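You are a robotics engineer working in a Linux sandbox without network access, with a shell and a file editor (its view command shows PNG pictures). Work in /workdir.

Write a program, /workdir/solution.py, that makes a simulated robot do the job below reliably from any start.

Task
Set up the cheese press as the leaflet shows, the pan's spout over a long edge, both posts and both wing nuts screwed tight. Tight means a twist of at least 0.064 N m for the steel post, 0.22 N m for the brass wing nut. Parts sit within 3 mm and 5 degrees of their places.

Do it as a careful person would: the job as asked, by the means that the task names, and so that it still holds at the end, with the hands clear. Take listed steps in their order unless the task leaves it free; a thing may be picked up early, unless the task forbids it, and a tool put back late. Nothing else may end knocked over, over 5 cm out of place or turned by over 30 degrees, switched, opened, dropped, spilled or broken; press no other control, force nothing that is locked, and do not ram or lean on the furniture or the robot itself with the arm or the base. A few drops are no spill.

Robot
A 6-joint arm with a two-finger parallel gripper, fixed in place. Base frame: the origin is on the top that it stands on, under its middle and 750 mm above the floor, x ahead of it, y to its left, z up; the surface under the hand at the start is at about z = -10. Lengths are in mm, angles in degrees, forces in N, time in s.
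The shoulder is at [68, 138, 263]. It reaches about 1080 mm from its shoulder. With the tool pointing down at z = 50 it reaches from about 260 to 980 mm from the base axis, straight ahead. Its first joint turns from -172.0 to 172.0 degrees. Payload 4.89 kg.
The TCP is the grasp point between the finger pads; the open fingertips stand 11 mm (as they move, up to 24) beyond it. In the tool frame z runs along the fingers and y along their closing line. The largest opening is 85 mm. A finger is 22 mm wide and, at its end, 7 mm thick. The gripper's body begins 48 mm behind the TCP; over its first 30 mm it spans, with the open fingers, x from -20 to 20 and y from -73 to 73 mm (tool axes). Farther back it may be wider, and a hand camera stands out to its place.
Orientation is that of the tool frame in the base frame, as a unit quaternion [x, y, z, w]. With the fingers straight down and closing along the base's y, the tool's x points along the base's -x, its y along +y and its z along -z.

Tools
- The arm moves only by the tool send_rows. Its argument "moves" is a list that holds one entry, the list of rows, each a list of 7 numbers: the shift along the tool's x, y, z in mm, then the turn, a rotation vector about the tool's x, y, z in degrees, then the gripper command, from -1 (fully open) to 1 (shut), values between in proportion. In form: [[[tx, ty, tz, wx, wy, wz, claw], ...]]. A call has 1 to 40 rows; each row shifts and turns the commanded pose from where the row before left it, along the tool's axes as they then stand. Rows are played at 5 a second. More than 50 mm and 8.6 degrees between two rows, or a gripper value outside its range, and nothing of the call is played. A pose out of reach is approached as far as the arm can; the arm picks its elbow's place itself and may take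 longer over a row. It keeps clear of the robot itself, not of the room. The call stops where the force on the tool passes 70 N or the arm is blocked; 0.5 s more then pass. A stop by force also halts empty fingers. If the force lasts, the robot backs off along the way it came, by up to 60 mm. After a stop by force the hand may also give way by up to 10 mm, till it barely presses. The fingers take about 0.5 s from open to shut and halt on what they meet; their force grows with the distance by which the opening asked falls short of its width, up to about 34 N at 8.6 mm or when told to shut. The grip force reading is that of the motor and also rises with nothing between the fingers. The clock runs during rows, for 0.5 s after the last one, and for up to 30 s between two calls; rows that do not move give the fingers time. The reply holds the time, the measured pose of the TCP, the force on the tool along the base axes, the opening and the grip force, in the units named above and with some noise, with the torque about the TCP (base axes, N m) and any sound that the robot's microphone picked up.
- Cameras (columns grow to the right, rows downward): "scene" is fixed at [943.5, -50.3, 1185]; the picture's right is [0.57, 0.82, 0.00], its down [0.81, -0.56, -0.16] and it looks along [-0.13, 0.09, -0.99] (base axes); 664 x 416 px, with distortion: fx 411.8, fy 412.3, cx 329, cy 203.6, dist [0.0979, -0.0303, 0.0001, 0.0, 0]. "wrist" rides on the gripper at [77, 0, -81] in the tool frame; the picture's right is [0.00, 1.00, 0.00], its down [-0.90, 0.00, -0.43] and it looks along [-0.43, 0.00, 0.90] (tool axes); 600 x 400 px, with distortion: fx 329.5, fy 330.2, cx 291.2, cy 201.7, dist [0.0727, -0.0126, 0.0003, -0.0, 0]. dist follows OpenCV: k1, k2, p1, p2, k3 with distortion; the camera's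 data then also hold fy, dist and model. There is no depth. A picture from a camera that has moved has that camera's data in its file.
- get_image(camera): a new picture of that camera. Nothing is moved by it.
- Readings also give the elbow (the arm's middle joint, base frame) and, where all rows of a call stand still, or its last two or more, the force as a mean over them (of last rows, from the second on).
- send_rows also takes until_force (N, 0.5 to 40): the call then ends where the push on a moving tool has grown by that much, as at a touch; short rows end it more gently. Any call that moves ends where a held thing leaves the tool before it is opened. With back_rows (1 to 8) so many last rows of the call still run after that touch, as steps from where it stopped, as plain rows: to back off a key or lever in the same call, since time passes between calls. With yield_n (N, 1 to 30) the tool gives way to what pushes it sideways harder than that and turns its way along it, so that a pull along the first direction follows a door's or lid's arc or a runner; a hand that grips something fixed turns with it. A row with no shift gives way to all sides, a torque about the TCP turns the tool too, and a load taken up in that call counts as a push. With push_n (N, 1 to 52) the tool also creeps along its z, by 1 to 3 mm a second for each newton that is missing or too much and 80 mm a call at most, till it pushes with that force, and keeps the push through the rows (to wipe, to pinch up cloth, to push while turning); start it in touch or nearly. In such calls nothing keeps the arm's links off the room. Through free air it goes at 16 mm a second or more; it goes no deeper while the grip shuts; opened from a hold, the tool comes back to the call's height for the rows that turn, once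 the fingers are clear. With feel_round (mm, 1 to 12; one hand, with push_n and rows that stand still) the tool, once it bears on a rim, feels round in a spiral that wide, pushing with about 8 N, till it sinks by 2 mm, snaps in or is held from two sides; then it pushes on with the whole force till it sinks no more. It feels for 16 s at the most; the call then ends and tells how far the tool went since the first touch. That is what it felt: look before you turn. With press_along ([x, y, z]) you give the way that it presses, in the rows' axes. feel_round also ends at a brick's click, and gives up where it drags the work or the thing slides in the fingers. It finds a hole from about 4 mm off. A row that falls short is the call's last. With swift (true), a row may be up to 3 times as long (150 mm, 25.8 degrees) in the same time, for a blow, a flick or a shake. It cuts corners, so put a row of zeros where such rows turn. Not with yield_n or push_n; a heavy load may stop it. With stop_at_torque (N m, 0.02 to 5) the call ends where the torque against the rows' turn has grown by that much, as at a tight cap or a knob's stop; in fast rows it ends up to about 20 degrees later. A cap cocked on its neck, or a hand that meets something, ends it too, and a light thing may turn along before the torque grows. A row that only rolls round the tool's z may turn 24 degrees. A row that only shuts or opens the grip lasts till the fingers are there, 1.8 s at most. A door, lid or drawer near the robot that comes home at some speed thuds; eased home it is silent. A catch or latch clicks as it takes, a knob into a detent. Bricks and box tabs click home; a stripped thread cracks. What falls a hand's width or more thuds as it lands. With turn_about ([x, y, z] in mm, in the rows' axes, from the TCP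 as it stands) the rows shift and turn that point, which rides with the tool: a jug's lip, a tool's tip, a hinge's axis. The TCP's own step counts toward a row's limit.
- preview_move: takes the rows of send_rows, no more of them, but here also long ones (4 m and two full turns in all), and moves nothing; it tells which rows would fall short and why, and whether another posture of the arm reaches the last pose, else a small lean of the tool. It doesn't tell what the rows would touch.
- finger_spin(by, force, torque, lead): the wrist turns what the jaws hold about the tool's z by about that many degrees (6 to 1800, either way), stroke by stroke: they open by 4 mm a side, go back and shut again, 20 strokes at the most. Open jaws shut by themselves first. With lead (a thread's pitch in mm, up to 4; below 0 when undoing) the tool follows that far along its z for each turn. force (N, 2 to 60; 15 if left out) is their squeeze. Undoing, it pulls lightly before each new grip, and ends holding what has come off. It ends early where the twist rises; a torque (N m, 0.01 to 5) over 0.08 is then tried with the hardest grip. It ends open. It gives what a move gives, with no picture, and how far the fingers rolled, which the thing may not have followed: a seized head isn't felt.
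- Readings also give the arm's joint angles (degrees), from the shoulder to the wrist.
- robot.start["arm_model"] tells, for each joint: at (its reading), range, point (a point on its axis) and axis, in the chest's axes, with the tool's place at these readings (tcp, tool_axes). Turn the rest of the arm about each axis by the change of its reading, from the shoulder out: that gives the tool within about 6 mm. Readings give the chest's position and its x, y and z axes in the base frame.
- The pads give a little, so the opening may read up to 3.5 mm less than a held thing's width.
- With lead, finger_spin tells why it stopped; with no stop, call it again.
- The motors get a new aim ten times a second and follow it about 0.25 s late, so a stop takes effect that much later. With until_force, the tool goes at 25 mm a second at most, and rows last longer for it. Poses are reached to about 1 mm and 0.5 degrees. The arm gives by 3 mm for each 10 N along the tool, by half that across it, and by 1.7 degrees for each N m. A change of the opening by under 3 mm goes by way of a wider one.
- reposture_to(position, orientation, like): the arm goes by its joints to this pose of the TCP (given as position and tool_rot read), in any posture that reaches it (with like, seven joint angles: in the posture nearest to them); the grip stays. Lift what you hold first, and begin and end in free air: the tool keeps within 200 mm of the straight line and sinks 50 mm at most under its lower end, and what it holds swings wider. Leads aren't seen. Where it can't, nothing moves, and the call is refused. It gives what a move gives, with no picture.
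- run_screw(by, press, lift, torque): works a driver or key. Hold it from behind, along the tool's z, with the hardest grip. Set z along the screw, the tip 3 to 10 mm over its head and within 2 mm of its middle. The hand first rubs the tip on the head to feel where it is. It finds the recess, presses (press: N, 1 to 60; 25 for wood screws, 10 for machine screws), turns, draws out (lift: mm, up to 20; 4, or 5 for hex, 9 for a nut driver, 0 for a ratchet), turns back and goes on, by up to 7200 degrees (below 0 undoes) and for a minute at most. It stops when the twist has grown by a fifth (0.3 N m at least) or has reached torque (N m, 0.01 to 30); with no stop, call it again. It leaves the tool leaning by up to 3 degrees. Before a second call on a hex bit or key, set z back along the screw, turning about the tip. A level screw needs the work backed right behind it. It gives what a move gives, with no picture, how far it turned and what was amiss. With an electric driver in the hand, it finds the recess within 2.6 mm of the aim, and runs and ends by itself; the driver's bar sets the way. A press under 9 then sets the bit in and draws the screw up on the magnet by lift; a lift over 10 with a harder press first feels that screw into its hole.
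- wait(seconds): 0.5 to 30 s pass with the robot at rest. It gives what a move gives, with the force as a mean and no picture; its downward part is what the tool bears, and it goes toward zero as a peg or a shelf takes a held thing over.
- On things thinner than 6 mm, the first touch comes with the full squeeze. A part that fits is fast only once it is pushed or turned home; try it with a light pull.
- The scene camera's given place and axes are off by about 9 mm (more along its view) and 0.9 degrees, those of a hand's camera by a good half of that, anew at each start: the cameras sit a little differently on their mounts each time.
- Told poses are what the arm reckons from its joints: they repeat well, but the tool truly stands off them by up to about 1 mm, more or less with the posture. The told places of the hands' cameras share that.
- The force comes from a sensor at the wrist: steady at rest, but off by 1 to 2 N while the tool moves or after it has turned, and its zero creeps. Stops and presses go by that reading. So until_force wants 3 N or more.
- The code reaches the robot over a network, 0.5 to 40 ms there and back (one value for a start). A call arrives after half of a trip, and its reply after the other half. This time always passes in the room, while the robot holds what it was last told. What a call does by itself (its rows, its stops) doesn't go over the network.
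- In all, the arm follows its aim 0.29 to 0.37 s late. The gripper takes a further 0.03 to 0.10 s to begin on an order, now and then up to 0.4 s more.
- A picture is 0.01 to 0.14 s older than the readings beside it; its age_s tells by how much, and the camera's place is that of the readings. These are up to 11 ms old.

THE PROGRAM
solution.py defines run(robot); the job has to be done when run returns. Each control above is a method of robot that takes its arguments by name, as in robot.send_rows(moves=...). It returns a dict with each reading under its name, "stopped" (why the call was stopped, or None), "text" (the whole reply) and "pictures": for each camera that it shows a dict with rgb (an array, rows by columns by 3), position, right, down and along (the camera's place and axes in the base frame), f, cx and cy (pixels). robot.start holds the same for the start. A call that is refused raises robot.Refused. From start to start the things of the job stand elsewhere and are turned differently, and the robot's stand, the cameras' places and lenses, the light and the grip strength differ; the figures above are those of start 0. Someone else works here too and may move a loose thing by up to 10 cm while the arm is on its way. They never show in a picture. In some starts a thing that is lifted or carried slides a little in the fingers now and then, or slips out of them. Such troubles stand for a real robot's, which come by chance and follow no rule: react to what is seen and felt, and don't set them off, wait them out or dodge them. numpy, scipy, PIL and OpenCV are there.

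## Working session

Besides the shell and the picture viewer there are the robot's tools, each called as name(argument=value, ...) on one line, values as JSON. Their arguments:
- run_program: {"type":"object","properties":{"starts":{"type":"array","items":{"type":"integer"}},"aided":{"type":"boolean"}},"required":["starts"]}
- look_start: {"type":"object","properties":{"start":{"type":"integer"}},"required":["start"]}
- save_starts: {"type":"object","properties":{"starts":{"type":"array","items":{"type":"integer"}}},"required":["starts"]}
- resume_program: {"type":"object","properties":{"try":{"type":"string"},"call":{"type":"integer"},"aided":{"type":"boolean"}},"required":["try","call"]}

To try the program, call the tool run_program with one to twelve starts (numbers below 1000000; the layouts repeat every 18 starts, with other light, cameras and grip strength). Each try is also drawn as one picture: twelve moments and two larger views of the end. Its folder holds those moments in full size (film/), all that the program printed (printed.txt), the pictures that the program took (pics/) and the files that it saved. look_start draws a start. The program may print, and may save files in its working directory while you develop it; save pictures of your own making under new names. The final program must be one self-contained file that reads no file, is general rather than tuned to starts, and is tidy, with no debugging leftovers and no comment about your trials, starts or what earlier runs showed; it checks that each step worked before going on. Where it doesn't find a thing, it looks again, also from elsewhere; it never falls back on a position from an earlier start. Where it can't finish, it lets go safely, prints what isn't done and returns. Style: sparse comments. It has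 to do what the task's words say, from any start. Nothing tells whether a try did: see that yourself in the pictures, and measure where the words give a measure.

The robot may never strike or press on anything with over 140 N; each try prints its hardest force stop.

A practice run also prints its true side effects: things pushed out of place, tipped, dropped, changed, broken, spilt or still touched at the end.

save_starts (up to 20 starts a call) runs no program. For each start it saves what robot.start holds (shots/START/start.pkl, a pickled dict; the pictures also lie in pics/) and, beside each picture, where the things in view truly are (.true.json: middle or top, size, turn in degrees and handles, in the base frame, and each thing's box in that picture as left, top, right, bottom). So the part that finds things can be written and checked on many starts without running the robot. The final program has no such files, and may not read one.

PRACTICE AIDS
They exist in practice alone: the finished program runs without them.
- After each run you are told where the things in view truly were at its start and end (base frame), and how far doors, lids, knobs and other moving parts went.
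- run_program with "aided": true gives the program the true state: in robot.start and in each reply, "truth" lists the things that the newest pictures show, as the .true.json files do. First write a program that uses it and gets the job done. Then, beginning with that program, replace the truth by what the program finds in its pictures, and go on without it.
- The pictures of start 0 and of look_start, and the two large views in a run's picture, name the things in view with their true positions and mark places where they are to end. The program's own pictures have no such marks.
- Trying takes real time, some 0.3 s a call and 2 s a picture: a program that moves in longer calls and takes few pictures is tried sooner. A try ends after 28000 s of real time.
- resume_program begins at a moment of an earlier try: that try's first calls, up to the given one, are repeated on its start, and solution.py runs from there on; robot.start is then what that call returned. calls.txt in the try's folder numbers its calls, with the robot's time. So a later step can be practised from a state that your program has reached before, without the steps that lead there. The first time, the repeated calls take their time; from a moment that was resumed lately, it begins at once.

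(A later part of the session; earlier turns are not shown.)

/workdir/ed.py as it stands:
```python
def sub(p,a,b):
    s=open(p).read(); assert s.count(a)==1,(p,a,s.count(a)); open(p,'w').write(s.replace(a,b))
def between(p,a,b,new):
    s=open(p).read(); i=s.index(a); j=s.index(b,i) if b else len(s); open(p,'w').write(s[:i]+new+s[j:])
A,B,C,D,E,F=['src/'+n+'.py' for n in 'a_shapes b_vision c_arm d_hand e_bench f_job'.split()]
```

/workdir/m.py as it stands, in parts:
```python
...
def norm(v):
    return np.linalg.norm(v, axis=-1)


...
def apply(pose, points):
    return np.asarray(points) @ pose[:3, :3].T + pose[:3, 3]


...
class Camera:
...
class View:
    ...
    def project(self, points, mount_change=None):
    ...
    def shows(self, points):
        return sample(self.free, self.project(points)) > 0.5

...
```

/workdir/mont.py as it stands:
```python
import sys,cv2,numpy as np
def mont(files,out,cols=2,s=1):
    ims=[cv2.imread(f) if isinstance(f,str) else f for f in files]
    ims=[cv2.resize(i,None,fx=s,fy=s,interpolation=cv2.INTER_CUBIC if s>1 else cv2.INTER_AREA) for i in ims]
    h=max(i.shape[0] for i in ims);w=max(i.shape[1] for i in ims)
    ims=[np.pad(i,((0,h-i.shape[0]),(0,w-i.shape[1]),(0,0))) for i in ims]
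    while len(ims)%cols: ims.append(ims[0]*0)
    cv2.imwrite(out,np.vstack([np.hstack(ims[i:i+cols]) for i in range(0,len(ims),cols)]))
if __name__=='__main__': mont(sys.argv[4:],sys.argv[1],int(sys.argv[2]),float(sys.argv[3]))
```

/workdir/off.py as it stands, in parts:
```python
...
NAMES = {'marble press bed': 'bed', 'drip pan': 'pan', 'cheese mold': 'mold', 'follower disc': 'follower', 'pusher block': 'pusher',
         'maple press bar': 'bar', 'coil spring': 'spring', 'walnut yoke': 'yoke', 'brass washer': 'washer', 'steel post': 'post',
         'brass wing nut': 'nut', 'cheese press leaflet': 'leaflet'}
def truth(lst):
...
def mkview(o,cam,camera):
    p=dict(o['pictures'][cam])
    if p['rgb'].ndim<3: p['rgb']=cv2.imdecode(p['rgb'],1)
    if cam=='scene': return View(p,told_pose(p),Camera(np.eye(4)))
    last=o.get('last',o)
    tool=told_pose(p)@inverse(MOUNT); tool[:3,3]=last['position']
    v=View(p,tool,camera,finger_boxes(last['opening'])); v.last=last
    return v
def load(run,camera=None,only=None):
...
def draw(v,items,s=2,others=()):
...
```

```bash
cd /workdir; ls -l --time-style=full-iso runs/014*/start.pkl runs/014*/log.txt | awk '{print $7,$9}' | cut -c1-8,19-; cat > lg.sh <<'E'
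#!/bin/bash
# lg.sh run from to  : log lines between calls
awk -v a=$2 -v b=$3 '/^[0-9]/{n=$1} n>=a && n<=b' runs/$1/log.txt | sed -E 's/ cpu [0-9]+//; s/<install//; s/<<lambda>//; s/stopped=stopped in row ([0-9]+): /STOP r\1 /; s/; the commanded.*//; s/until_force/uf/' | cut -c1-${4:-170}
E
chmod +x lg.sh; ./lg.sh 014_start1 118 142
```

```text
04:33:59 runs/014_start1/log.txt
04:08:13 runs/014_start1/start.pkl
04:31:53 runs/014_start12/log.txt
04:08:20 runs/014_start12/start.pkl
04:11:41 runs/014_start2/log.txt
04:07:32 runs/014_start2/start.pkl
04:20:35 runs/014_start21/log.txt
04:07:33 runs/014_start21/start.pkl
04:24:25 runs/014_start27/log.txt
04:07:28 runs/014_start27/start.pkl
04:25:16 runs/014_start7/log.txt
04:07:30 runs/014_start7/start.pkl
118 540.6 twist<turn_until<holds_twist seconds=0.5 [692.6 158.7 199.4] F [-0.01 0.24 0.35] tz -0.1 o 9.2 j6 -10.8 
119 541.6 twist<turn_until<holds_twist seconds=0.5 [692.6 158.7 199.4] F [-0.02 0.19 0.3] tz -0.08 o 9.2 j6 -10.8 
120 542.4 roll<turn_until<holds_twist [692.6 158.7 199.4] F [0.2 -0.2 0.2] tz 0.15 o 9.2 j6 -8.5 
121 543.4 twist<turn_until<holds_twist seconds=0.5 [692.6 158.7 199.4] F [0.2 -0.22 0.28] tz 0.12 o 9.2 j6 -8.5 
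122 544.5 twist<turn_until<holds_twist seconds=0.5 [692.6 158.7 199.4] F [0.21 -0.22 0.2] tz 0.11 o 9.2 j6 -8.4 
123 545.5 grip<screw_post [692.6 158.7 199.4] F [0.05 -0.04 0.14] tz 0.01 o 30.5 j6 -8.4 
124 547.6 follow<withdraw [692.5 158.9 265.5] F [0.5 0.3 -0.2] tz 0.0 o 30.5 j6 -8.4 
125 548.8 grip<inspect [692.4 158.9 265.4] F [0.49 0.04 0.06] tz 0.0 o 85.2 j6 -8.4 
126 553.1 follow<go<look [693.2 200.9 321.3] F [3.8 -0.7 1.1] tz 0.03 o 85.2 j6 97.8 
127 PIC wrist look<inspect
128 556.8 follow<go<look [651.9 169.3 322.4] F [1.7 0.1 0.3] tz 0.02 o 85.2 j6 18.9 
129 PIC wrist look<inspect
  ## track_bed False 0.63/0.77 d [-0.  0.] 0.26 ERR [ 0.2  0.5 -0.3] yaw -0.3 tilt 0
  ## inspect post 0.55/1.00 off [-0.2  0.4 -5. ] ERR [-0.   0.  -0.3] yaw -45.2 tilt 0
  ## choose pan 0 at [ 339.6 -260.     7.7] lean 0 [-53.7 142.1  -7.3]
130 558.4 grip<pick [651.9 169.3 322.3] F [1.85 -0.01 0.55] tz 0.02 o 20.0 j6 19.0 
131 563.6 follow<go<look [313.8 -285.3 202.7] F [-1.3 -0.2 0.7] tz -0.02 o 20.0 j6 -117.0 
132 PIC wrist look<pick
  ## pinpoint hook failed KeyError('best_of')
133 568.6 follow<go<pick [385.4 -215.6 93.0] F [1.9 -0.4 1.1] tz 0.05 o 20.0 j6 -8.2 
134 PIC wrist pick
  ## pinpoint hook failed KeyError('best_of')
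135 572.0 probe<pick uf=7 [384.6 -216.0 44.0] F [0.1 -0.2 0.1] tz 0.0 o 20.0 j6 -8.4 
136 573.0 probe<pick uf=7 [384.6 -215.9 37.9] F [0.1 0.4 -0.4] tz 0.0 o 20.0 j6 -8.4 
137 574.0 grip<take<pick [384.7 -215.9 38.0] F [0.35 0.23 0.09] tz 0.01 o 4.8 j6 -8.4 
138 575.9 follow<pick [384.8 -216.2 67.4] F [0.2 0.3 -2.0] tz -0.02 o 4.8 j6 -8.4 
139 584.7 follow<go<place [579.1 142.6 88.6] F [-5.2 0.0 1.4] tz -0.13 o 4.8 j6 -40.4 
140 PIC wrist sight<place
  ## track_load pan 0.17/0.29 slid 0.39/0.30 d [-1.1  0.1  0.7] [-0.  -5.6  0.3] ERR [2.1 0.7 4.4] yaw -89.7 tilt 4
  ## track_bed False 0.51/0.15 d [0.4 0.4] 0.10 ERR [ 0.2  0.5 -0.3] yaw -0.3 tilt 0
141 587.1 probe<place uf=5 [580.3 143.2 70.7] F [-1.5 -0.5 0.9] tz -0.14 o 4.8 j6 -38.8 STOP r4 the force on the tool changed by as much as was aske
142 588.1 follow<place [581.5 143.5 75.0] F [-0.6 -0.2 -2.5] tz 0.0 o 4.8 j6 -40.0 
```

```bash
cd /workdir; cat > sh.py <<'E'
# sh.py run n1 n2 ... : pictures with the job's beliefs (green), load (red)
from off import *
run='runs/'+sys.argv[1]; ns=[int(a) for a in sys.argv[2:] if a.isdigit()]
ims=[]
for n in ns:
    o=pickle.load(open(f'{run}/p{n:04d}.pkl','rb')); st=o['state']
    v=load(run,Camera(st['mount']),[n])[0]
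    items=[(k,P) for k,P,f in st['things'] if k!=st['load'] and norm(P[:3,3]-v.eye)<900] if 'raw' not in sys.argv else []
    if st['load'] and 'raw' not in sys.argv: items.append((st['load'],v.carrier@st['held'],(0,0,255)))
    im=draw(v,items,2); cv2.putText(im,str(n),(10,40),0,1.2,(0,255,255),2); ims.append(im)
mont(ims,'v/a.png',min(len(ims),2 if len(ims)<5 else 3),0.5 if len(ims)<5 else 0.4)
E
cat > dist.py <<'E'
# things whose true pose changes between pictures while not held
from off import *
for run in sys.argv[1:]:
    print(run); prev={}; recent=[]
    for f in sorted(glob.glob(f'runs/{run}/p[0-9]*.pkl')):
        o=pickle.load(open(f,'rb')); ld=o['state']['load']
        for t in o.get('truth',[]):
            k=NAMES.get(t['name'],t['name']); c=np.array([*t['centre'],t['yaw'],t['tilt']])
            L=prev.setdefault(k,[])
            cnt=2 if k in('post','spring','washer','nut') else 1
            if all(norm(c[:3]-p[:3])>2.5 for p in L):
                if len(L)>=cnt and k!=ld and 'inspect' not in o['stack']: print(' ',f[-8:-4],k,c,'load',ld,o['stack'])
                L.append(c)
E
python3 dist.py 014_start{1,2,7,12,21,27}
```

```text
014_start1Traceback (most recent call last):
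  File "/workdir/dist.py", line 8, in <module>
    k=NAMES.get(t['name'],t['name']); c=np.array([*t['centre'],t['yaw'],t['tilt']])
                                                               ~^^^^^^^
KeyError: 'yaw'
```

```bash
cd /workdir; sed -i "s/t\['yaw'\],t\['tilt'\]/t.get('yaw',0),t.get('tilt',0)/" dist.py; sed -i "s/t\['yaw'\]/t.get('yaw',0)/" off.py; python3 dist.py 014_start{1,2,7,12,21,27}; grep -E '##|!!' runs/014_start21/log.txt | grep -A12 'choose pan' | cut -c1-150; grep PIC runs/014_start21/log.txt | tail -12 | cut -d' ' -f1 | xargs
```

```text
014_start1
  0231 pan [ 356. -271.   18.   59.    0.] load None ['look', 'pick', 'install']
  0280 pan [ 362. -273.   18.   64.    0.] load None ['look', 'pick', 'install']
  0334 pan [ 362. -270.   18.   74.    0.] load None ['look', 'pick', 'install']
  0388 pan [ 365. -268.   18.   83.    0.] load None ['look', 'pick', 'install']
014_start2
014_start7
  0150 bed [634.  83.  19.  44.   0.] load post ['sight', 'place', 'install']
  0173 post [966. 514.  12. 141.  94.] load None ['look', 'pick', 'install']
014_start12
  0405 washer [986. 345.  18.  37.   0.] load None ['look', 'pick', 'install']
014_start21
014_start27
  0196 pan [ 325. -244.   18.   40.    0.] load None ['pick', 'install', '<lambda>']
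  ## choose pan 0 at [ 805.3 -486.6   -1.9] lean 0 [-39.   50.7 -47.7] cpu 58
  ## pinpoint hook failed KeyError('best_of')
  ## pinpoint hook failed KeyError('best_of')
  ## track_load pan 0.28/0.32 slid 0.46/0.34 d [-1.1  0.  -0.4] [ 0.  -5.3  0.1] ERR [-0.3 -1.2  5.3] yaw 89.9 tilt 4 cpu 60
  ## track_bed False 0.65/0.16 d [-0.2 -0.6] 0.05 ERR [0.2 0.7 0.1] yaw 0.6 tilt 0 cpu 60
  ## enter False [ 0.4  0.6 14.3] cpu 60
  ## track_load pan 0.24/0.33 slid 0.46/0.37 d [-1.9 -0.  -0.5] [  0.1 -12.1  -0.1] ERR [-0.8 -1.4 18.2] yaw -89.8 tilt 15 cpu 60
  ## track_bed False 0.63/0.14 d [-0.6 -0.4] 0.06 ERR [0.2 0.7 0.1] yaw -0.4 tilt 0 cpu 60
  ## track_load pan 0.23/0.37 slid 0.49/0.40 d [-2.3  0.1  0.8] [ 0.1 -8.  -0. ] ERR [-0.7 -0.6 14.3] yaw 88.7 tilt 12 cpu 61
  ## track_bed False 0.66/0.14 d [-0.3 -0.5] -0.03 ERR [0.2 0.7 0.1] yaw -0.4 tilt 0 cpu 61
  ## enter False [ 0.6  1.1 14.2] cpu 61
  ## track_load pan 0.16/0.40 slid 0.40/0.39 d [-5.9 -0.1 -1.2] [  0.2 -11.5  -0. ] ERR [ 0.1 -2.5 18.8] yaw 87.0 tilt 16 cpu 62
  ## track_bed False 0.71/0.16 d [-0.1 -0.3] -0.02 ERR [0.2 0.7 0.1] yaw -0.4 tilt 0 cpu 62
100 103 105 111 118 121 128 131 138 141 144 147
```

```bash
cd /workdir; ./lg.sh 014_start21 104 120 150; python3 sh.py 014_start21 105 111 118 121
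```

```text
104 434.4 follow<go<pick [795.0 -424.1 83.7] F [-1.2 0.1 -0.9] tz -0.03 o 19.9 j6 -48.1 
105 PIC wrist pick
  ## pinpoint hook failed KeyError('best_of')
106 437.7 probe<pick uf=7 [794.2 -424.1 34.6] F [0.1 0.3 0.2] tz 0.02 o 19.9 j6 -48.6 
107 439.0 probe<pick uf=7 [794.4 -424.8 29.0] F [-0.2 0.0 0.1] tz 0.0 o 19.9 j6 -48.2 
108 440.1 grip<take<pick [794.4 -424.8 29.0] F [-0.21 0.32 -0.08] tz -0.03 o 4.8 j6 -48.2 
109 442.0 follow<pick [794.0 -424.4 58.4] F [-0.2 -0.1 -2.5] tz -0.03 o 4.8 j6 -48.2 
110 450.6 follow<go<place [796.6 -40.7 80.1] F [2.5 0.3 6.8] tz -0.01 o 4.8 j6 78.8 
111 PIC wrist sight<place
  ## track_load pan 0.28/0.32 slid 0.46/0.34 d [-1.1  0.  -0.4] [ 0.  -5.3  0.1] ERR [-0.3 -1.2  5.3] yaw 89.9 tilt 4
  ## track_bed False 0.65/0.16 d [-0.2 -0.6] 0.05 ERR [0.2 0.7 0.1] yaw 0.6 tilt 0
112 453.0 probe<place uf=5 [795.9 -41.2 61.1] F [0.5 2.5 5.4] tz -0.27 o 4.8 j6 77.0 
113 454.1 settle<place [796.6 -42.0 59.3] F [-0.1 2.6 12.0] tz -0.36 o 5.3 j6 77.3 
114 455.3 settle<place [796.8 -41.4 58.5] F [-1.0 1.2 14.4] tz -0.43 o 5.6 j6 76.9 
115 456.4 settle<place [796.9 -41.2 57.9] F [1.1 1.6 16.9] tz -0.52 o 5.6 j6 76.7 
116 457.5 probe<lower<enter uf=3 [796.7 -40.7 59.8] F [-1.8 3.0 5.8] tz -0.19 o 5.3 j6 76.5 STOP r3 the force on the tool changed by as much as was as
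  ## enter False [ 0.4  0.6 14.3]
117 458.6 follow<place [795.2 -41.5 63.5] F [-0.7 1.7 -1.4] tz -0.16 o 4.8 j6 76.2 
118 PIC wrist sight<place
  ## track_load pan 0.24/0.33 slid 0.46/0.37 d [-1.9 -0.  -0.5] [  0.1 -12.1  -0.1] ERR [-0.8 -1.4 18.2] yaw -89.8 tilt 15
  ## track_bed False 0.63/0.14 d [-0.6 -0.4] 0.06 ERR [0.2 0.7 0.1] yaw -0.4 tilt 0
119 460.7 probe<place uf=5 [796.0 -43.3 63.9] F [0.4 -0.1 0.2] tz 0.01 o 4.8 j6 75.3 STOP r4 the force on the tool changed by as much as was aske
120 462.4 follow<place [796.6 -44.7 67.0] F [1.6 4.8 3.1] tz -0.07 o 4.8 j6 72.6 
```

View /workdir/v/a.png

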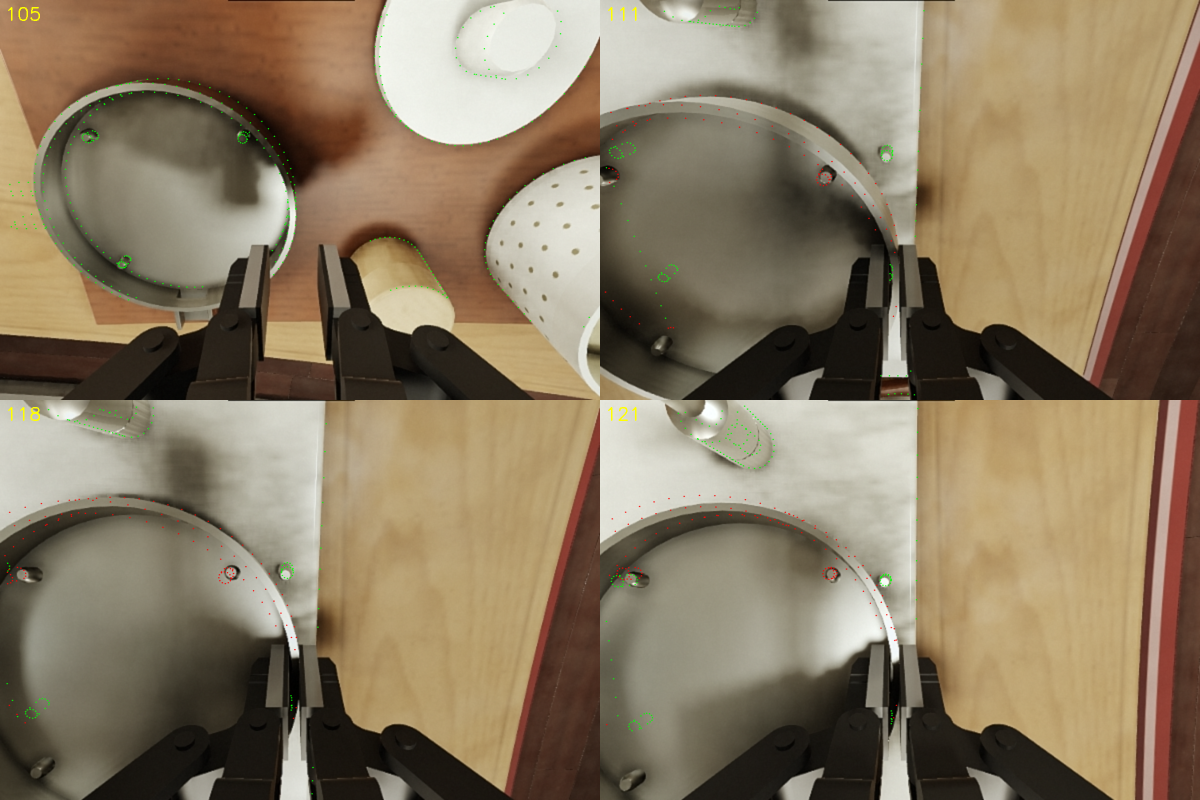

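```bash
cd /workdir; grep -E '##|!!' runs/014_start7/log.txt | grep -A14 'choose post 1' | cut -c1-150; ./lg.sh 014_start7 62 165 140| grep -vE 'twist|settle|track_bed|PIC' | awk '/pick/{p=1} p' | head -32;  ./lg.sh 014_start7 156 173 140 | grep -v settle
```

```text
  ## choose post 1 at [895.7 432.6   7.6] lean 14 [ 18.4  32.7 -11.2] cpu 79
  ## pinpoint hook failed KeyError('best_of')
  ## pinpoint hook failed KeyError('best_of')
  ## track_load post 0.41/0.83 slid 0.56/0.88 d [ 4.9 -0.1  8.5] [ 0.  -0.1 -0. ] ERR [-1.8  2.4 10.4] yaw -44.8 tilt 1 cpu 80
  ## track_bed False 0.73/0.39 d [0.2 0.2] 0.16 ERR [-1.3  0.1 -0.4] yaw -0.1 tilt 0 cpu 80
  ## track_load post 0.54/0.88 slid 0.59/0.88 d [ 0.1  0.1 -0. ] [-0.  0.  0.] ERR [-2.1  2.1 10.5] yaw -44.8 tilt 1 cpu 80
  ## track_bed False 0.73/0.38 d [0.3 0. ] 0.14 ERR [-1.3  0.1 -0.4] yaw -0.1 tilt 0 cpu 80
  ## enter False [ 1.7 -2.   9.8] cpu 80
  ## track_load post 0.56/0.88 slid 0.62/0.89 d [ 0.2  1.  -0. ] [-0.3  0.1  0. ] ERR [-1.5  1.5  8.7] yaw -45.4 tilt 0 cpu 81
  ## track_bed True 0.71/0.37 d [ 1.1 -0.5] -0.41 ERR [-1.1 -0.4 -0.4] yaw 0.5 tilt 0 cpu 81
  ## enter False [0.5 0.5 9.7] cpu 81
  ## track_load post 0.55/0.88 slid 0.60/0.88 d [ 0.1 -1.1 -0. ] [ 0.4  0.  -0. ] ERR [-2.2  1.1  9.2] yaw -45.5 tilt 1 cpu 81
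  ## track_bed True 0.74/0.38 d [0.2 0.5] -0.47 ERR [-0.9  0.2 -0.4] yaw 0.1 tilt 0 cpu 81
  ## track_load post 0.54/0.88 slid 0.62/0.89 d [ 0.2 -0.2 -0. ] [ 0.1  0.1 -0. ] ERR [-2.   1.6  9.3] yaw -46.0 tilt 1 cpu 82
  ## track_bed False 0.73/0.39 d [-0.2 -0.2] 0.03 ERR [-0.9  0.2 -0.4] yaw 0.1 tilt 0 cpu 82
--
  ## choose post 1 at [895.6 432.9  27.4] lean 14 [ 18.4  30.8 -11.6] cpu 84
  ## pinpoint hook failed KeyError('best_of')
  !! fitting the post: it is not where it was
  ## scan [] cpu 86
  ## scan [] cpu 87
  ## scan [] cpu 88
  ## scan [] cpu 89
  ## scan [] cpu 90
  ## scan ['post [964.8 493.6  -0.4] ERR [ -1.2 -20.4   6.6] '] cpu 91
  ## choose post 1 at [964.8 493.6  -0.4] lean 42 [22.4 33.5  5.5] cpu 91
  ## pinpoint hook failed KeyError('best_of')
  !! fitting the post: it is not where it was
  ## scan [] cpu 93
  ## scan ['post [947.4 423.4   7.6] ERR [-18.6 -90.6  14.6] '] cpu 94
  ## choose post 1 at [947.4 423.4   7.6] lean 28 [18.1 37.8  2.7] cpu 94
  ## pinpoint hook failed KeyError('best_of')
  !! fitting the post: it is not where it was
  ## scan [] cpu 95
  ## scan [] cpu 97
  ## scan [] cpu 97
  ## scan [] cpu 98
  ## scan ['post [576.2  35.5  -0.4] ERR [ 11.2  18.5 -25.4] '] cpu 99
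  ## choose post 1 at [576.2  35.5  -0.4] lean 0 [-11.1 117.  -56.1] cpu 100
  ## pinpoint hook failed KeyError('best_of')
  !! fitting the post: it is not where it was
  ## scan [] cpu 101
  ## scan [] cpu 102
  ## scan [] cpu 104
  ## scan [] cpu 105
  ## scan ['post [573.2  31.    7.6] ERR [  8.2  14.  -17.4] '] cpu 106
  ## choose post 1 at [573.2  31.    7.6] lean 0 [-11.6 117.  -71.6] cpu 107
  ## pinpoint hook failed KeyError('best_of')
  !! fitting the post: it is not where it was
  !! Stopped: fitting the post failed
  !! Not done: post, pan, mold, follower, pusher, bar, spring, spring, yoke, washer, washer, nut, nut, tightening the nuts cpu 108
103 420.1 grip<pick [520.9 15.7 320.8] F [1.2 -2.58 0.84] tz 0.04 o 30.0 j6 -15.4 
104 424.4 follow<go<look [828.7 449.3 280.1] F [0.6 -1.9 0.7] tz 0.05 o 30.0 j6 38.4 
  ## pinpoint hook failed KeyError('best_of')
106 427.6 follow<go<pick [882.7 424.6 237.8] F [2.5 -4.8 1.1] tz 0.19 o 30.0 j6 -11.4 
  ## pinpoint hook failed KeyError('best_of')
108 430.7 probe<pick uf=7 [892.0 430.1 190.3] F [0.0 -0.2 0.4] tz 0.03 o 30.0 j6 -11.2 
109 432.1 probe<pick uf=7 [893.5 430.3 183.8] F [-0.1 0.8 0.6] tz -0.03 o 30.0 j6 -11.2 
110 433.2 grip<take<pick [893.5 430.2 184.1] F [-0.02 0.58 0.51] tz -0.01 o 9.2 j6 -11.2 
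111 435.1 follow<pick [893.3 430.5 214.3] F [0.3 0.7 -2.2] tz -0.04 o 9.2 j6 -11.2 
112 441.1 follow<go<place [694.5 152.8 238.0] F [-2.8 5.6 -2.1] tz -0.11 o 9.2 j6 48.5 
  ## track_load post 0.41/0.83 slid 0.56/0.88 d [ 4.9 -0.1  8.5] [ 0.  -0.1 -0. ] ERR [-1.8  2.4 10.4] yaw -44.8 tilt 1
114 442.9 probe<place uf=5 [696.2 151.6 233.5] F [0.0 0.2 -0.6] tz -0.02 o 9.2 j6 49.0 STOP r2 the force on the tool changed by as much as w
115 444.0 follow<place [695.3 151.6 235.1] F [-0.2 -0.2 -2.4] tz 0.0 o 9.2 j6 48.4 
  ## track_load post 0.54/0.88 slid 0.59/0.88 d [ 0.1  0.1 -0. ] [-0.  0.  0.] ERR [-2.1  2.1 10.5] yaw -44.8 tilt 1
117 445.6 probe<place uf=5 [696.2 151.2 229.5] F [0.3 0.9 -1.2] tz -0.01 o 9.2 j6 48.9 
121 450.5 probe<lower<enter uf=3 [695.3 149.9 226.1] F [0.3 0.5 0.5] tz 0.03 o 9.2 j6 48.7 STOP r5 the force on the tool changed by as much 
122 467.9 feel_round<enter<place push_n=8 feel_round=3.5 press_along=[0.24935712865122436, -0.00240658252289401, 0.9684086073302823] [697.1 
  ## enter False [ 1.7 -2.   9.8]
123 469.6 follow<place [696.0 151.5 231.4] F [0.4 -0.3 -2.1] tz 0.01 o 9.2 j6 48.2 
  ## track_load post 0.56/0.88 slid 0.62/0.89 d [ 0.2  1.  -0. ] [-0.3  0.1  0. ] ERR [-1.5  1.5  8.7] yaw -45.4 tilt 0
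125 471.0 probe<place uf=5 [698.4 150.1 229.9] F [-0.6 0.2 -1.4] tz 0.0 o 9.2 j6 49.0 
129 475.6 probe<lower<enter uf=3 [697.6 151.8 225.1] F [-3.1 1.3 -1.9] tz 0.01 o 9.2 j6 49.2 STOP r3 the force on the tool changed by as muc
130 482.1 feel_round<enter<place push_n=8 feel_round=3.5 press_along=[0.24151630938583424, 0.00864993945042386, 0.9703582074925473] [697.2 1
  ## enter False [0.5 0.5 9.7]
131 483.9 follow<place [698.6 150.9 234.8] F [0.3 0.3 -1.7] tz -0.02 o 9.2 j6 49.1 
  ## track_load post 0.55/0.88 slid 0.60/0.88 d [ 0.1 -1.1 -0. ] [ 0.4  0.  -0. ] ERR [-2.2  1.1  9.2] yaw -45.5 tilt 1
133 485.6 probe<place uf=5 [698.1 149.8 232.6] F [-0.2 0.1 0.6] tz 0.01 o 9.2 j6 49.6 STOP r2 the force on the tool changed by as much as wa
134 486.8 follow<place [697.9 149.8 235.0] F [0.2 0.0 -1.8] tz 0.01 o 9.2 j6 49.5 
  ## track_load post 0.54/0.88 slid 0.62/0.89 d [ 0.2 -0.2 -0. ] [ 0.1  0.1 -0. ] ERR [-2.   1.6  9.3] yaw -46.0 tilt 1
136 488.4 probe<place uf=5 [697.4 151.1 229.4] F [-0.4 0.0 -1.7] tz 0.02 o 9.2 j6 49.6 
139 491.8 probe<lower<enter uf=3 [697.7 151.8 224.9] F [0.7 0.3 -3.1] tz 0.02 o 9.2 j6 49.7 STOP r3 the force on the tool changed by as much
140 497.7 feel_round<enter<place push_n=8 feel_round=3.5 press_along=[0.24550173529500013, 0.0016202754468259556, 0.9693947971155096] [699.0
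156 PIC wrist sight<place
  ## track_load post 0.55/0.88 slid 0.63/0.89 d [ 0.1 -0.6 -0. ] [ 0.2  0.  -0. ] ERR [-1.3  0.7  9.3] yaw -44.9 tilt 1
  ## track_bed True 0.71/0.39 d [0.4 1. ] -0.44 ERR [-1.4 -0.  -0.4] yaw -0.2 tilt 0
157 526.0 probe<place uf=5 [699.2 147.4 230.0] F [0.8 -0.3 -1.2] tz 0.02 o 9.2 j6 50.1 
161 530.7 probe<lower<enter uf=3 [700.7 148.5 225.0] F [-0.1 0.1 -0.9] tz 0.03 o 9.2 j6 50.2 STOP r4 the force on the tool changed by as muc
162 548.0 feel_round<enter<place push_n=8 feel_round=3.5 press_along=[0.24756891248084933, -0.005464196711081601, 0.968854878775636] [702.7 
  ## enter False [3.9 0.2 8.5]
163 549.7 follow<place [698.7 146.1 231.8] F [-0.5 -0.3 -1.6] tz 0.03 o 9.2 j6 49.4 
164 PIC wrist sight<place
  ## track_load post 0.54/0.88 slid 0.62/0.88 d [0.  1.7 0. ] [-0.6  0.   0. ] ERR [-2.2  2.1  8.1] yaw -46.2 tilt 1
  ## track_bed True 0.74/0.37 d [ 0.2 -0.8] -0.36 ERR [-1.1 -0.8 -0.4] yaw 0.5 tilt 0
  !! fitting the post: it would not go in
165 551.9 follow<put_back<let_go [699.0 146.1 247.4] F [0.1 -0.2 -2.1] tz 0.01 o 9.2 j6 49.3 
166 557.9 follow<go<put_back [894.3 433.9 223.4] F [3.1 -5.4 -0.4] tz 0.26 o 9.2 j6 -11.4 
167 560.2 probe<lower<put_back uf=4 [894.9 433.2 213.1] F [0.3 -0.4 0.8] tz 0.0 o 9.2 j6 -11.5 STOP r9 the force on the tool changed by as m
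168 561.4 grip<release<put_back [894.9 433.1 213.1] F [0.24 -0.2 0.21] tz 0.01 o 19.6 j6 -11.5 
169 562.5 grip<let_go<retry [894.9 433.1 213.0] F [0.33 -0.25 0.15] tz 0.01 o 29.6 j6 -11.5 
170 564.4 follow<withdraw<let_go [894.7 433.0 262.7] F [0.6 -0.5 -0.1] tz 0.01 o 29.6 j6 -11.5 
  ## choose post 1 at [895.6 432.9  27.4] lean 14 [ 18.4  30.8 -11.6]
171 565.9 grip<pick [894.6 433.0 262.7] F [0.46 -0.46 0.09] tz 0.0 o 29.6 j6 -11.5 
172 568.9 follow<go<look [827.0 451.2 299.7] F [-1.5 2.7 -0.5] tz -0.13 o 29.6 j6 38.6 
173 PIC wrist look<pick
  ## pinpoint hook failed KeyError('best_of')
  !! fitting the post: it is not where it was
```

```bash
cd /workdir; ./lg.sh 014_start12 312 332 140; ./lg.sh 014_start27 190 201 200; grep -E '##|!!' runs/014_start2/log.txt | cut -c1-150; grep -E 'screw_post<<l|screw_post<install<<' runs/014*/log.txt | grep by= | sed -E 's/runs.014_start//; s/screw_post.*lead=1.25//; s/log.txt//; s/the twist at the wrist//' | cut -c1-200;  for s in 1 7 12 21 27; do echo $s $(grep 'roll<turn_until<holds' runs/014_start$s/log.txt | sed -E 's/.*tz ([-0-9.]+) o ([0-9.]+) j6 ([-0-9.]+).*/\1@\3/'); done
```

```text
312 853.3 follow<go<look [555.0 106.3 404.9] F [1.9 1.6 -2.6] tz -0.02 o 85.3 j6 -3.0 
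313 PIC wrist look<inspect
  ## track_bed False 0.59/0.49 d [-0.1  0.4] -0.17 ERR [-0.8 -0.7 -0.3] yaw 0.0 tilt 0
  ## inspect yoke 0.68/0.90 off [ 0.4 -0.7 -0.8] ERR [ 0.6 -0.3 -0.3] yaw 0.2 tilt 0
  ## choose washer -1 at [990.1 343.1  14.7] lean 28 [ 11.   37.1 -10.5]
314 855.2 grip<pick [555.0 106.3 404.8] F [1.66 1.38 -2.54] tz -0.01 o 42.1 j6 -3.0 
315 860.8 follow<go<look [963.5 351.9 110.2] F [2.7 1.6 -2.6] tz -0.15 o 42.1 j6 29.1 
316 PIC wrist look<pick
  ## pinpoint hook failed KeyError('best_of')
317 863.6 follow<go<pick [960.1 330.0 85.1] F [1.5 1.2 -0.3] tz -0.06 o 42.1 j6 -10.7 
318 PIC wrist pick
  ## pinpoint hook failed KeyError('best_of')
319 866.5 probe<pick uf=7 [981.0 340.1 41.4] F [-0.2 -0.3 -0.1] tz 0.03 o 42.1 j6 -10.4 
320 867.5 probe<pick uf=7 [983.6 340.6 36.3] F [-0.3 0.2 -0.1] tz -0.03 o 42.1 j6 -10.8 
321 869.1 grip<take<pick [983.6 340.6 36.5] F [0.09 0.02 0.05] tz -0.01 o 25.5 j6 -10.8 
322 870.9 follow<pick [983.7 340.8 66.7] F [0.0 0.3 -0.7] tz -0.05 o 25.5 j6 -10.8 
323 878.8 follow<go<place [541.1 41.7 257.0] F [1.9 1.5 -3.4] tz -0.13 o 25.2 j6 45.8 
324 PIC wrist sight<place
  ## track_load washer 0.84/0.69 slid 0.89/0.70 d [ 0.1 -0.   0.1] [-0.  0.  0.] ERR [-0.9 -0.1  0.3] yaw -39.0 tilt 1
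  ## track_bed None 0.00/0.03 d [0.1 0.1] -0.00 ERR [-0.8 -0.7 -0.3] yaw 0.0 tilt 0
  !! fitting the washer: the bed is not where it was
325 881.0 follow<put_back<let_go [541.1 41.7 257.2] F [2.04 1.66 -3.51] tz -0.16 o 25.2 j6 45.8 
326 888.8 follow<go<put_back [982.5 341.4 65.1] F [-0.1 0.1 0.0] tz -0.02 o 25.2 j6 -10.7 
327 892.6 probe<lower<put_back uf=4 [983.3 340.2 36.5] F [0.7 0.3 2.8] tz 0.03 o 25.2 j6 -10.3 
328 893.6 grip<release<put_back [983.0 340.2 34.4] F [0.21 -0.01 0.23] tz 0.02 o 35.9 j6 -10.3 
329 894.6 grip<let_go<retry [983.0 340.2 34.4] F [0.04 -0.08 -0.19] tz 0.0 o 46.0 j6 -10.3 
330 896.2 follow<withdraw<let_go [983.1 340.2 69.7] F [0.2 0.3 -0.9] tz -0.04 o 46.0 j6 -10.3 
  ## choose washer -1 at [989.1 342.6  14.8] lean 28 [ 11.   37.5 -10.5]
331 897.8 grip<pick [983.1 340.2 69.5] F [0.12 0.06 -0.85] tz -0.05 o 42.1 j6 -10.3 
332 900.5 follow<go<look [962.3 349.7 109.2] F [1.0 0.6 -2.8] tz -0.04 o 42.1 j6 28.9 
190 690.6 follow<go<look [655.3 148.9 322.2] F [-0.2 -1.4 1.2] tz 0.06 o 85.2 j6 1.7 
191 PIC wrist look<inspect
  ## track_bed False 0.62/0.82 d [-0.4  0.4] -0.19 ERR [0.8 0.2 0.4] yaw 0.0 tilt 0
  ## inspect post 0.45/1.00 off [-0.5  0.3 -4.7] ERR [0.  1.1 0.4] yaw -45.0 tilt 0
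  ## choose pan 0 at [ 361.  -271.1    8.4] lean 0 [-64.4 149.8  71.2]
192 692.1 grip<pick [655.3 148.9 322.2] F [-0.36 -1.35 1.13] tz 0.06 o 19.5 j6 1.7 
193 697.1 follow<go<look [336.7 -247.1 204.4] F [-0.2 -0.2 0.4] tz 0.02 o 20.0 j6 -19.2 
194 PIC wrist look<pick
  ## pinpoint hook failed KeyError('best_of')
195 701.0 follow<go<pick [316.0 -227.2 93.8] F [0.2 2.1 -1.4] tz -0.07 o 20.0 j6 70.7 
196 PIC wrist pick
  ## pinpoint hook failed KeyError('best_of')
  !! fitting the pan: it is not where it was
197 702.2 grip<let_go<retry [316.1 -227.2 93.7] F [0.22 1.89 -1.21] tz -0.05 o 30.0 j6 70.7 
198 703.4 grip [316.1 -227.2 93.7] F [0.29 1.9 -1.22] tz -0.05 o 85.2 j6 70.7 
199 705.8 follow<go<look [345.6 -286.6 289.1] F [0.9 1.9 -2.2] tz -0.08 o 85.2 j6 60.9 
200 PIC wrist look<views_of<hunt
  ## scan ['pan [ 318.6 -235.2    8.4] ERR [1.  0.  0.4] yaw 0.']
  ## choose hook failed TypeError("'NoneType' object is not subscriptable")
  !! fitting the pan: there is no way to grip it
  ## choose hook failed TypeError("'NoneType' object is not subscriptable")
  !! fitting the pan: there is no way to grip it
  ## choose hook failed TypeError("'NoneType' object is not subscriptable")
  !! fitting the pan: there is no way to grip it
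  ## choose hook failed TypeError("'NoneType' object is not subscriptable")
  !! fitting the pan: there is no way to grip it
  ## choose hook failed TypeError("'NoneType' object is not subscriptable")
  !! fitting the pan: there is no way to grip it
  !! Stopped: fitting the pan failed
  !! Not done: pan, mold, follower, pusher, bar, spring, spring, yoke, washer, washer, nut, nut, tightening the nuts
  ## slabs bed ['0.66/1.00', '0.65/1.00', '0.29/1.00'] [755.1 -43.   15.6] 89.9 ERR [20.1  7.  25.6] yaw -0.1 tilt 0 cpu 6
  ## slabs bed ['0.67/1.00', '0.24/1.00', '0.23/1.00'] [735.3 -49.3 -10. ] 90.0 ERR [ 0.3  0.7 -0. ] yaw -0.0 tilt 0 cpu 8
  ## slabs leaflet ['0.58/0.86', '0.55/0.88', '0.46/0.80'] [366.9  -2.5 -16.4] 109.0  cpu 11
  ## measure_bed [734.2 -49.9 -10.2] ERR [-0.8  0.1 -0.2] yaw -0.0 tilt 0 mount [-2.   2.7  2.8] cpu 14
  ## scan ['bar [867.3 230.1   5.8] ERR [-0.7  0.1 -0.2] yaw', 'yoke [803.1 229.6   5.8] ERR [-0.9 -0.4 -0.2] yaw', 'washer [805.5 393.3   4.8] ERR [-
  ## scan ['pan [ 790.7 -496.7   -2.2] ERR [ 0.2 -0.1 -0.2] yaw', 'mold [ 802.3 -265.9   -2.2] ERR [-0.7  0.1 -0.2] yaw', 'follower [ 702.2 -353.5   -
  ## free_place_for_leaflet [10. 10.] 0 cpu 49
  ## slabs leaflet ['0.63/1.00', '0.56/1.00', '0.42/1.00'] [369.5  -3.6 -16.5] 108.9 ERR [-3.5  3.4 -6.5] yaw -0.1 tilt 0 cpu 50
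  !! moving the leaflet aside: there is no free way for the arm
  ## slabs leaflet ['0.63/1.00', '0.42/1.00', '0.40/1.00'] [369.4  -3.5 -16.5] 108.9 ERR [-3.6  3.5 -6.5] yaw -0.1 tilt 0 cpu 51
  !! moving the leaflet aside: there is no free way for the arm
  ## slabs leaflet ['0.61/1.00', '0.42/1.00', '0.37/1.00'] [369.3  -3.3 -16.4] 108.9 ERR [-3.7  3.7 -6.4] yaw -0.1 tilt 0 cpu 52
  !! moving the leaflet aside: there is no free way for the arm
  !! Stopped: moving the leaflet aside failed
  !! Not done: post, post, pan, mold, follower, pusher, bar, spring, spring, yoke, washer, washer, nut, nut, tightening the nuts cpu 53
1/:70 326.5  [550.5 31.5 200.5] F [3.4 -0.07 0.18] tz 0.04 o 15.5 j6 150.8 fingers rolled=1030.0 strokes=7
1/:71 370.2  [550.6 31.5 198.0] F [-2.11 0.63 -0.96] tz -0.05 o 15.5 j6 -28.7 stopped= rose to the torque asked for fingers rolled=408.0 strokes=5
1/:111 490.6  [692.9 159.0 201.2] F [2.64 0.46 -0.12] tz 0.04 o 15.5 j6 150.4 fingers rolled=1000.0 strokes=7
1/:112 534.5  [692.6 158.7 199.4] F [-2.64 1.08 -1.56] tz -0.05 o 15.5 j6 -11.4 stopped= rose to the torque asked for fingers rolled=433.0 strokes=5
12/:53 214.3  [547.0 34.3 201.0] F [3.11 2.55 -4.67] tz 0.02 o 15.6 j6 155.5 fingers rolled=1040.0 strokes=7
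12/:54 256.0  [546.9 34.3 198.9] F [0.66 0.27 -0.78] tz -0.02 o 15.6 j6 23.6 stopped= rose to the torque asked for fingers rolled=385.0 strokes=5
12/:100 412.3  [674.1 175.2 200.0] F [1.5 2.34 -4.43] tz 0.04 o 15.6 j6 155.2 fingers rolled=1010.0 strokes=7
12/:101 455.2  [674.4 175.5 197.9] F [-2.12 -1.47 1.64] tz 0.0 o 15.6 j6 -15.2 stopped= rose to the torque asked for fingers rolled=411.0 strokes=5
21/:41 195.2  [728.7 -132.9 190.5] F [2.76 -1.22 4.86] tz 0.02 o 15.7 j6 154.9 fingers rolled=1060.0 strokes=7
21/:42 238.1  [728.2 -132.9 188.8] F [0.12 0.28 -0.48] tz 0.0 o 15.7 j6 -8.2 stopped= rose to the torque asked for fingers rolled=361.0 strokes=5
21/:82 359.3  [736.6 56.8 190.9] F [2.78 -0.79 4.51] tz -0.01 o 15.7 j6 150.7 fingers rolled=1040.0 strokes=7
21/:83 402.2  [737.0 57.2 189.0] F [0.3 0.6 -0.79] tz -0.04 o 15.7 j6 7.3 stopped= rose to the torque asked for fingers rolled=380.0 strokes=5
27/:56 238.3  [567.3 9.7 202.0] F [0.46 2.99 -2.5] tz -0.1 o 16.0 j6 153.0 fingers rolled=1040.0 strokes=7
27/:57 291.1  [566.9 11.1 200.0] F [0.5 1.72 -1.92] tz -0.05 o 16.0 j6 69.6 stopped= rose to the torque asked for fingers rolled=383.0 strokes=6
27/:117 428.9  [697.3 148.3 201.6] F [0.96 2.29 -2.3] tz -0.05 o 15.5 j6 154.2 fingers rolled=1010.0 strokes=7
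27/:118 498.4  [697.1 148.5 199.0] F [-0.24 -3.12 2.01] tz 0.11 o 15.5 j6 -44.9 fingers rolled=657.0 strokes=8
27/:119 569.2  [697.6 148.5 197.0] F [0.14 -1.0 0.34] tz 0.05 o 16.0 j6 26.6 stopped= rose to the torque asked for fingers rolled=612.0 strokes=9
27/:173 669.0  [697.5 148.7 196.4] F [0.87 2.63 -2.15] tz -0.09 o 16.8 j6 139.7 stopped= rose to the torque asked for fingers rolled=387.0 strokes=6
7/:84 352.6  [565.5 14.7 201.2] F [-3.67 5.73 -1.4] tz -0.03 o 15.6 j6 155.7 fingers rolled=1040.0 strokes=7
7/:85 396.1  [565.6 14.5 199.7] F [0.01 0.31 -0.18] tz -0.02 o 15.6 j6 19.5 stopped= rose to the torque asked for fingers rolled=379.0 strokes=5
1 -0.13@-28.0 0.13@-25.7 -0.1@-10.7 0.15@-8.5
7 -0.06@20.0 0.13@22.0
12 -0.14@24.1 0.11@26.4 -0.13@-14.7 0.12@-12.3 0.16@-9.9
21 -0.13@-7.6 0.14@-5.3 -0.13@7.9 0.1@10.1
27 -0.06@73.0 0.04@74.9 0.05@77.4 0.03@79.4 0.01@81.7 0.03@83.9 0.04@86.2 0.05@88.4 0.07@90.4 -0.06@46.2 0.07@48.5 0.05@50.9 0.05@53.5 0.03@56.1 0.02@58.5 0.01@61.2 0.01@63.8 -0.02@66.5 -0.02@69.2 0.0@71.7 0.01@74.4 0.03@76.9 0.04@79.4 0.03@81.9 0.0@84.5 0.01@87.2 -0.02@50.9 0.09@52.7
```

```bash
cd /workdir
python3 - <<'E'
from off import *
for run in sorted(glob.glob('runs/01[034]_start*')):
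    ff=[]
    for f in glob.glob(run+'/p[0-9]*.pkl'):
        o=pickle.load(open(f,'rb')); l=o['last']
        if l['finger_force']>5: ff.append((l['opening'],l['finger_force']))
    print(run,sorted(set(ff))[:4])
ims=[]
for run in ['013_start0','014_start1','014_start21','014_start12','014_start27','014_start7']:
    k=0
    for f in sorted(glob.glob(f'runs/{run}/p[0-9]*.pkl')):
        o=pickle.load(open(f,'rb'))
        if 'wrist' not in o['pictures'] or o['state']['load']: continue
        v=mkview(o,'wrist',Camera(o['state']['mount']))
        for kk,P in truth(o['truth']):
            if kk=='pan':
                c=apply(P,[[0,-72,8]])
                if v.shows(c)[0] and k<3:
                    p=v.project(c)[0]; r=int(45*330/norm(c[0]-v.eye)); im=draw(v,[('pan',P)],5)
                    cr=cv2.getRectSubPix(im,(r*10,r*10),tuple(map(float,p*5))); ims.append(cv2.resize(cr,(250,250),interpolation=cv2.INTER_AREA)); k+=1
mont(ims,'v/a.png',5,1)
E
```

```text
runs/010_start1 []
runs/010_start12 []
runs/010_start2 []
runs/010_start6 []
runs/013_start0 [(4.4, 31.3), (4.8, 31.7), (9.2, 33.7), (9.2, 34.2)]
runs/014_start1 [(4.0, 37.9), (4.0, 38.0), (4.0, 38.1), (4.0, 38.2)]
runs/014_start12 [(3.9, 40.3), (4.7, 40.6), (9.1, 42.4), (9.1, 43.0)]
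runs/014_start2 []
runs/014_start21 [(3.9, 40.4), (3.9, 40.6), (3.9, 41.0), (4.5, 41.0)]
runs/014_start27 [(9.2, 20.9), (9.5, 20.9)]
runs/014_start7 [(9.2, 32.8), (9.2, 33.5), (9.2, 33.7), (9.2, 33.8)]
```

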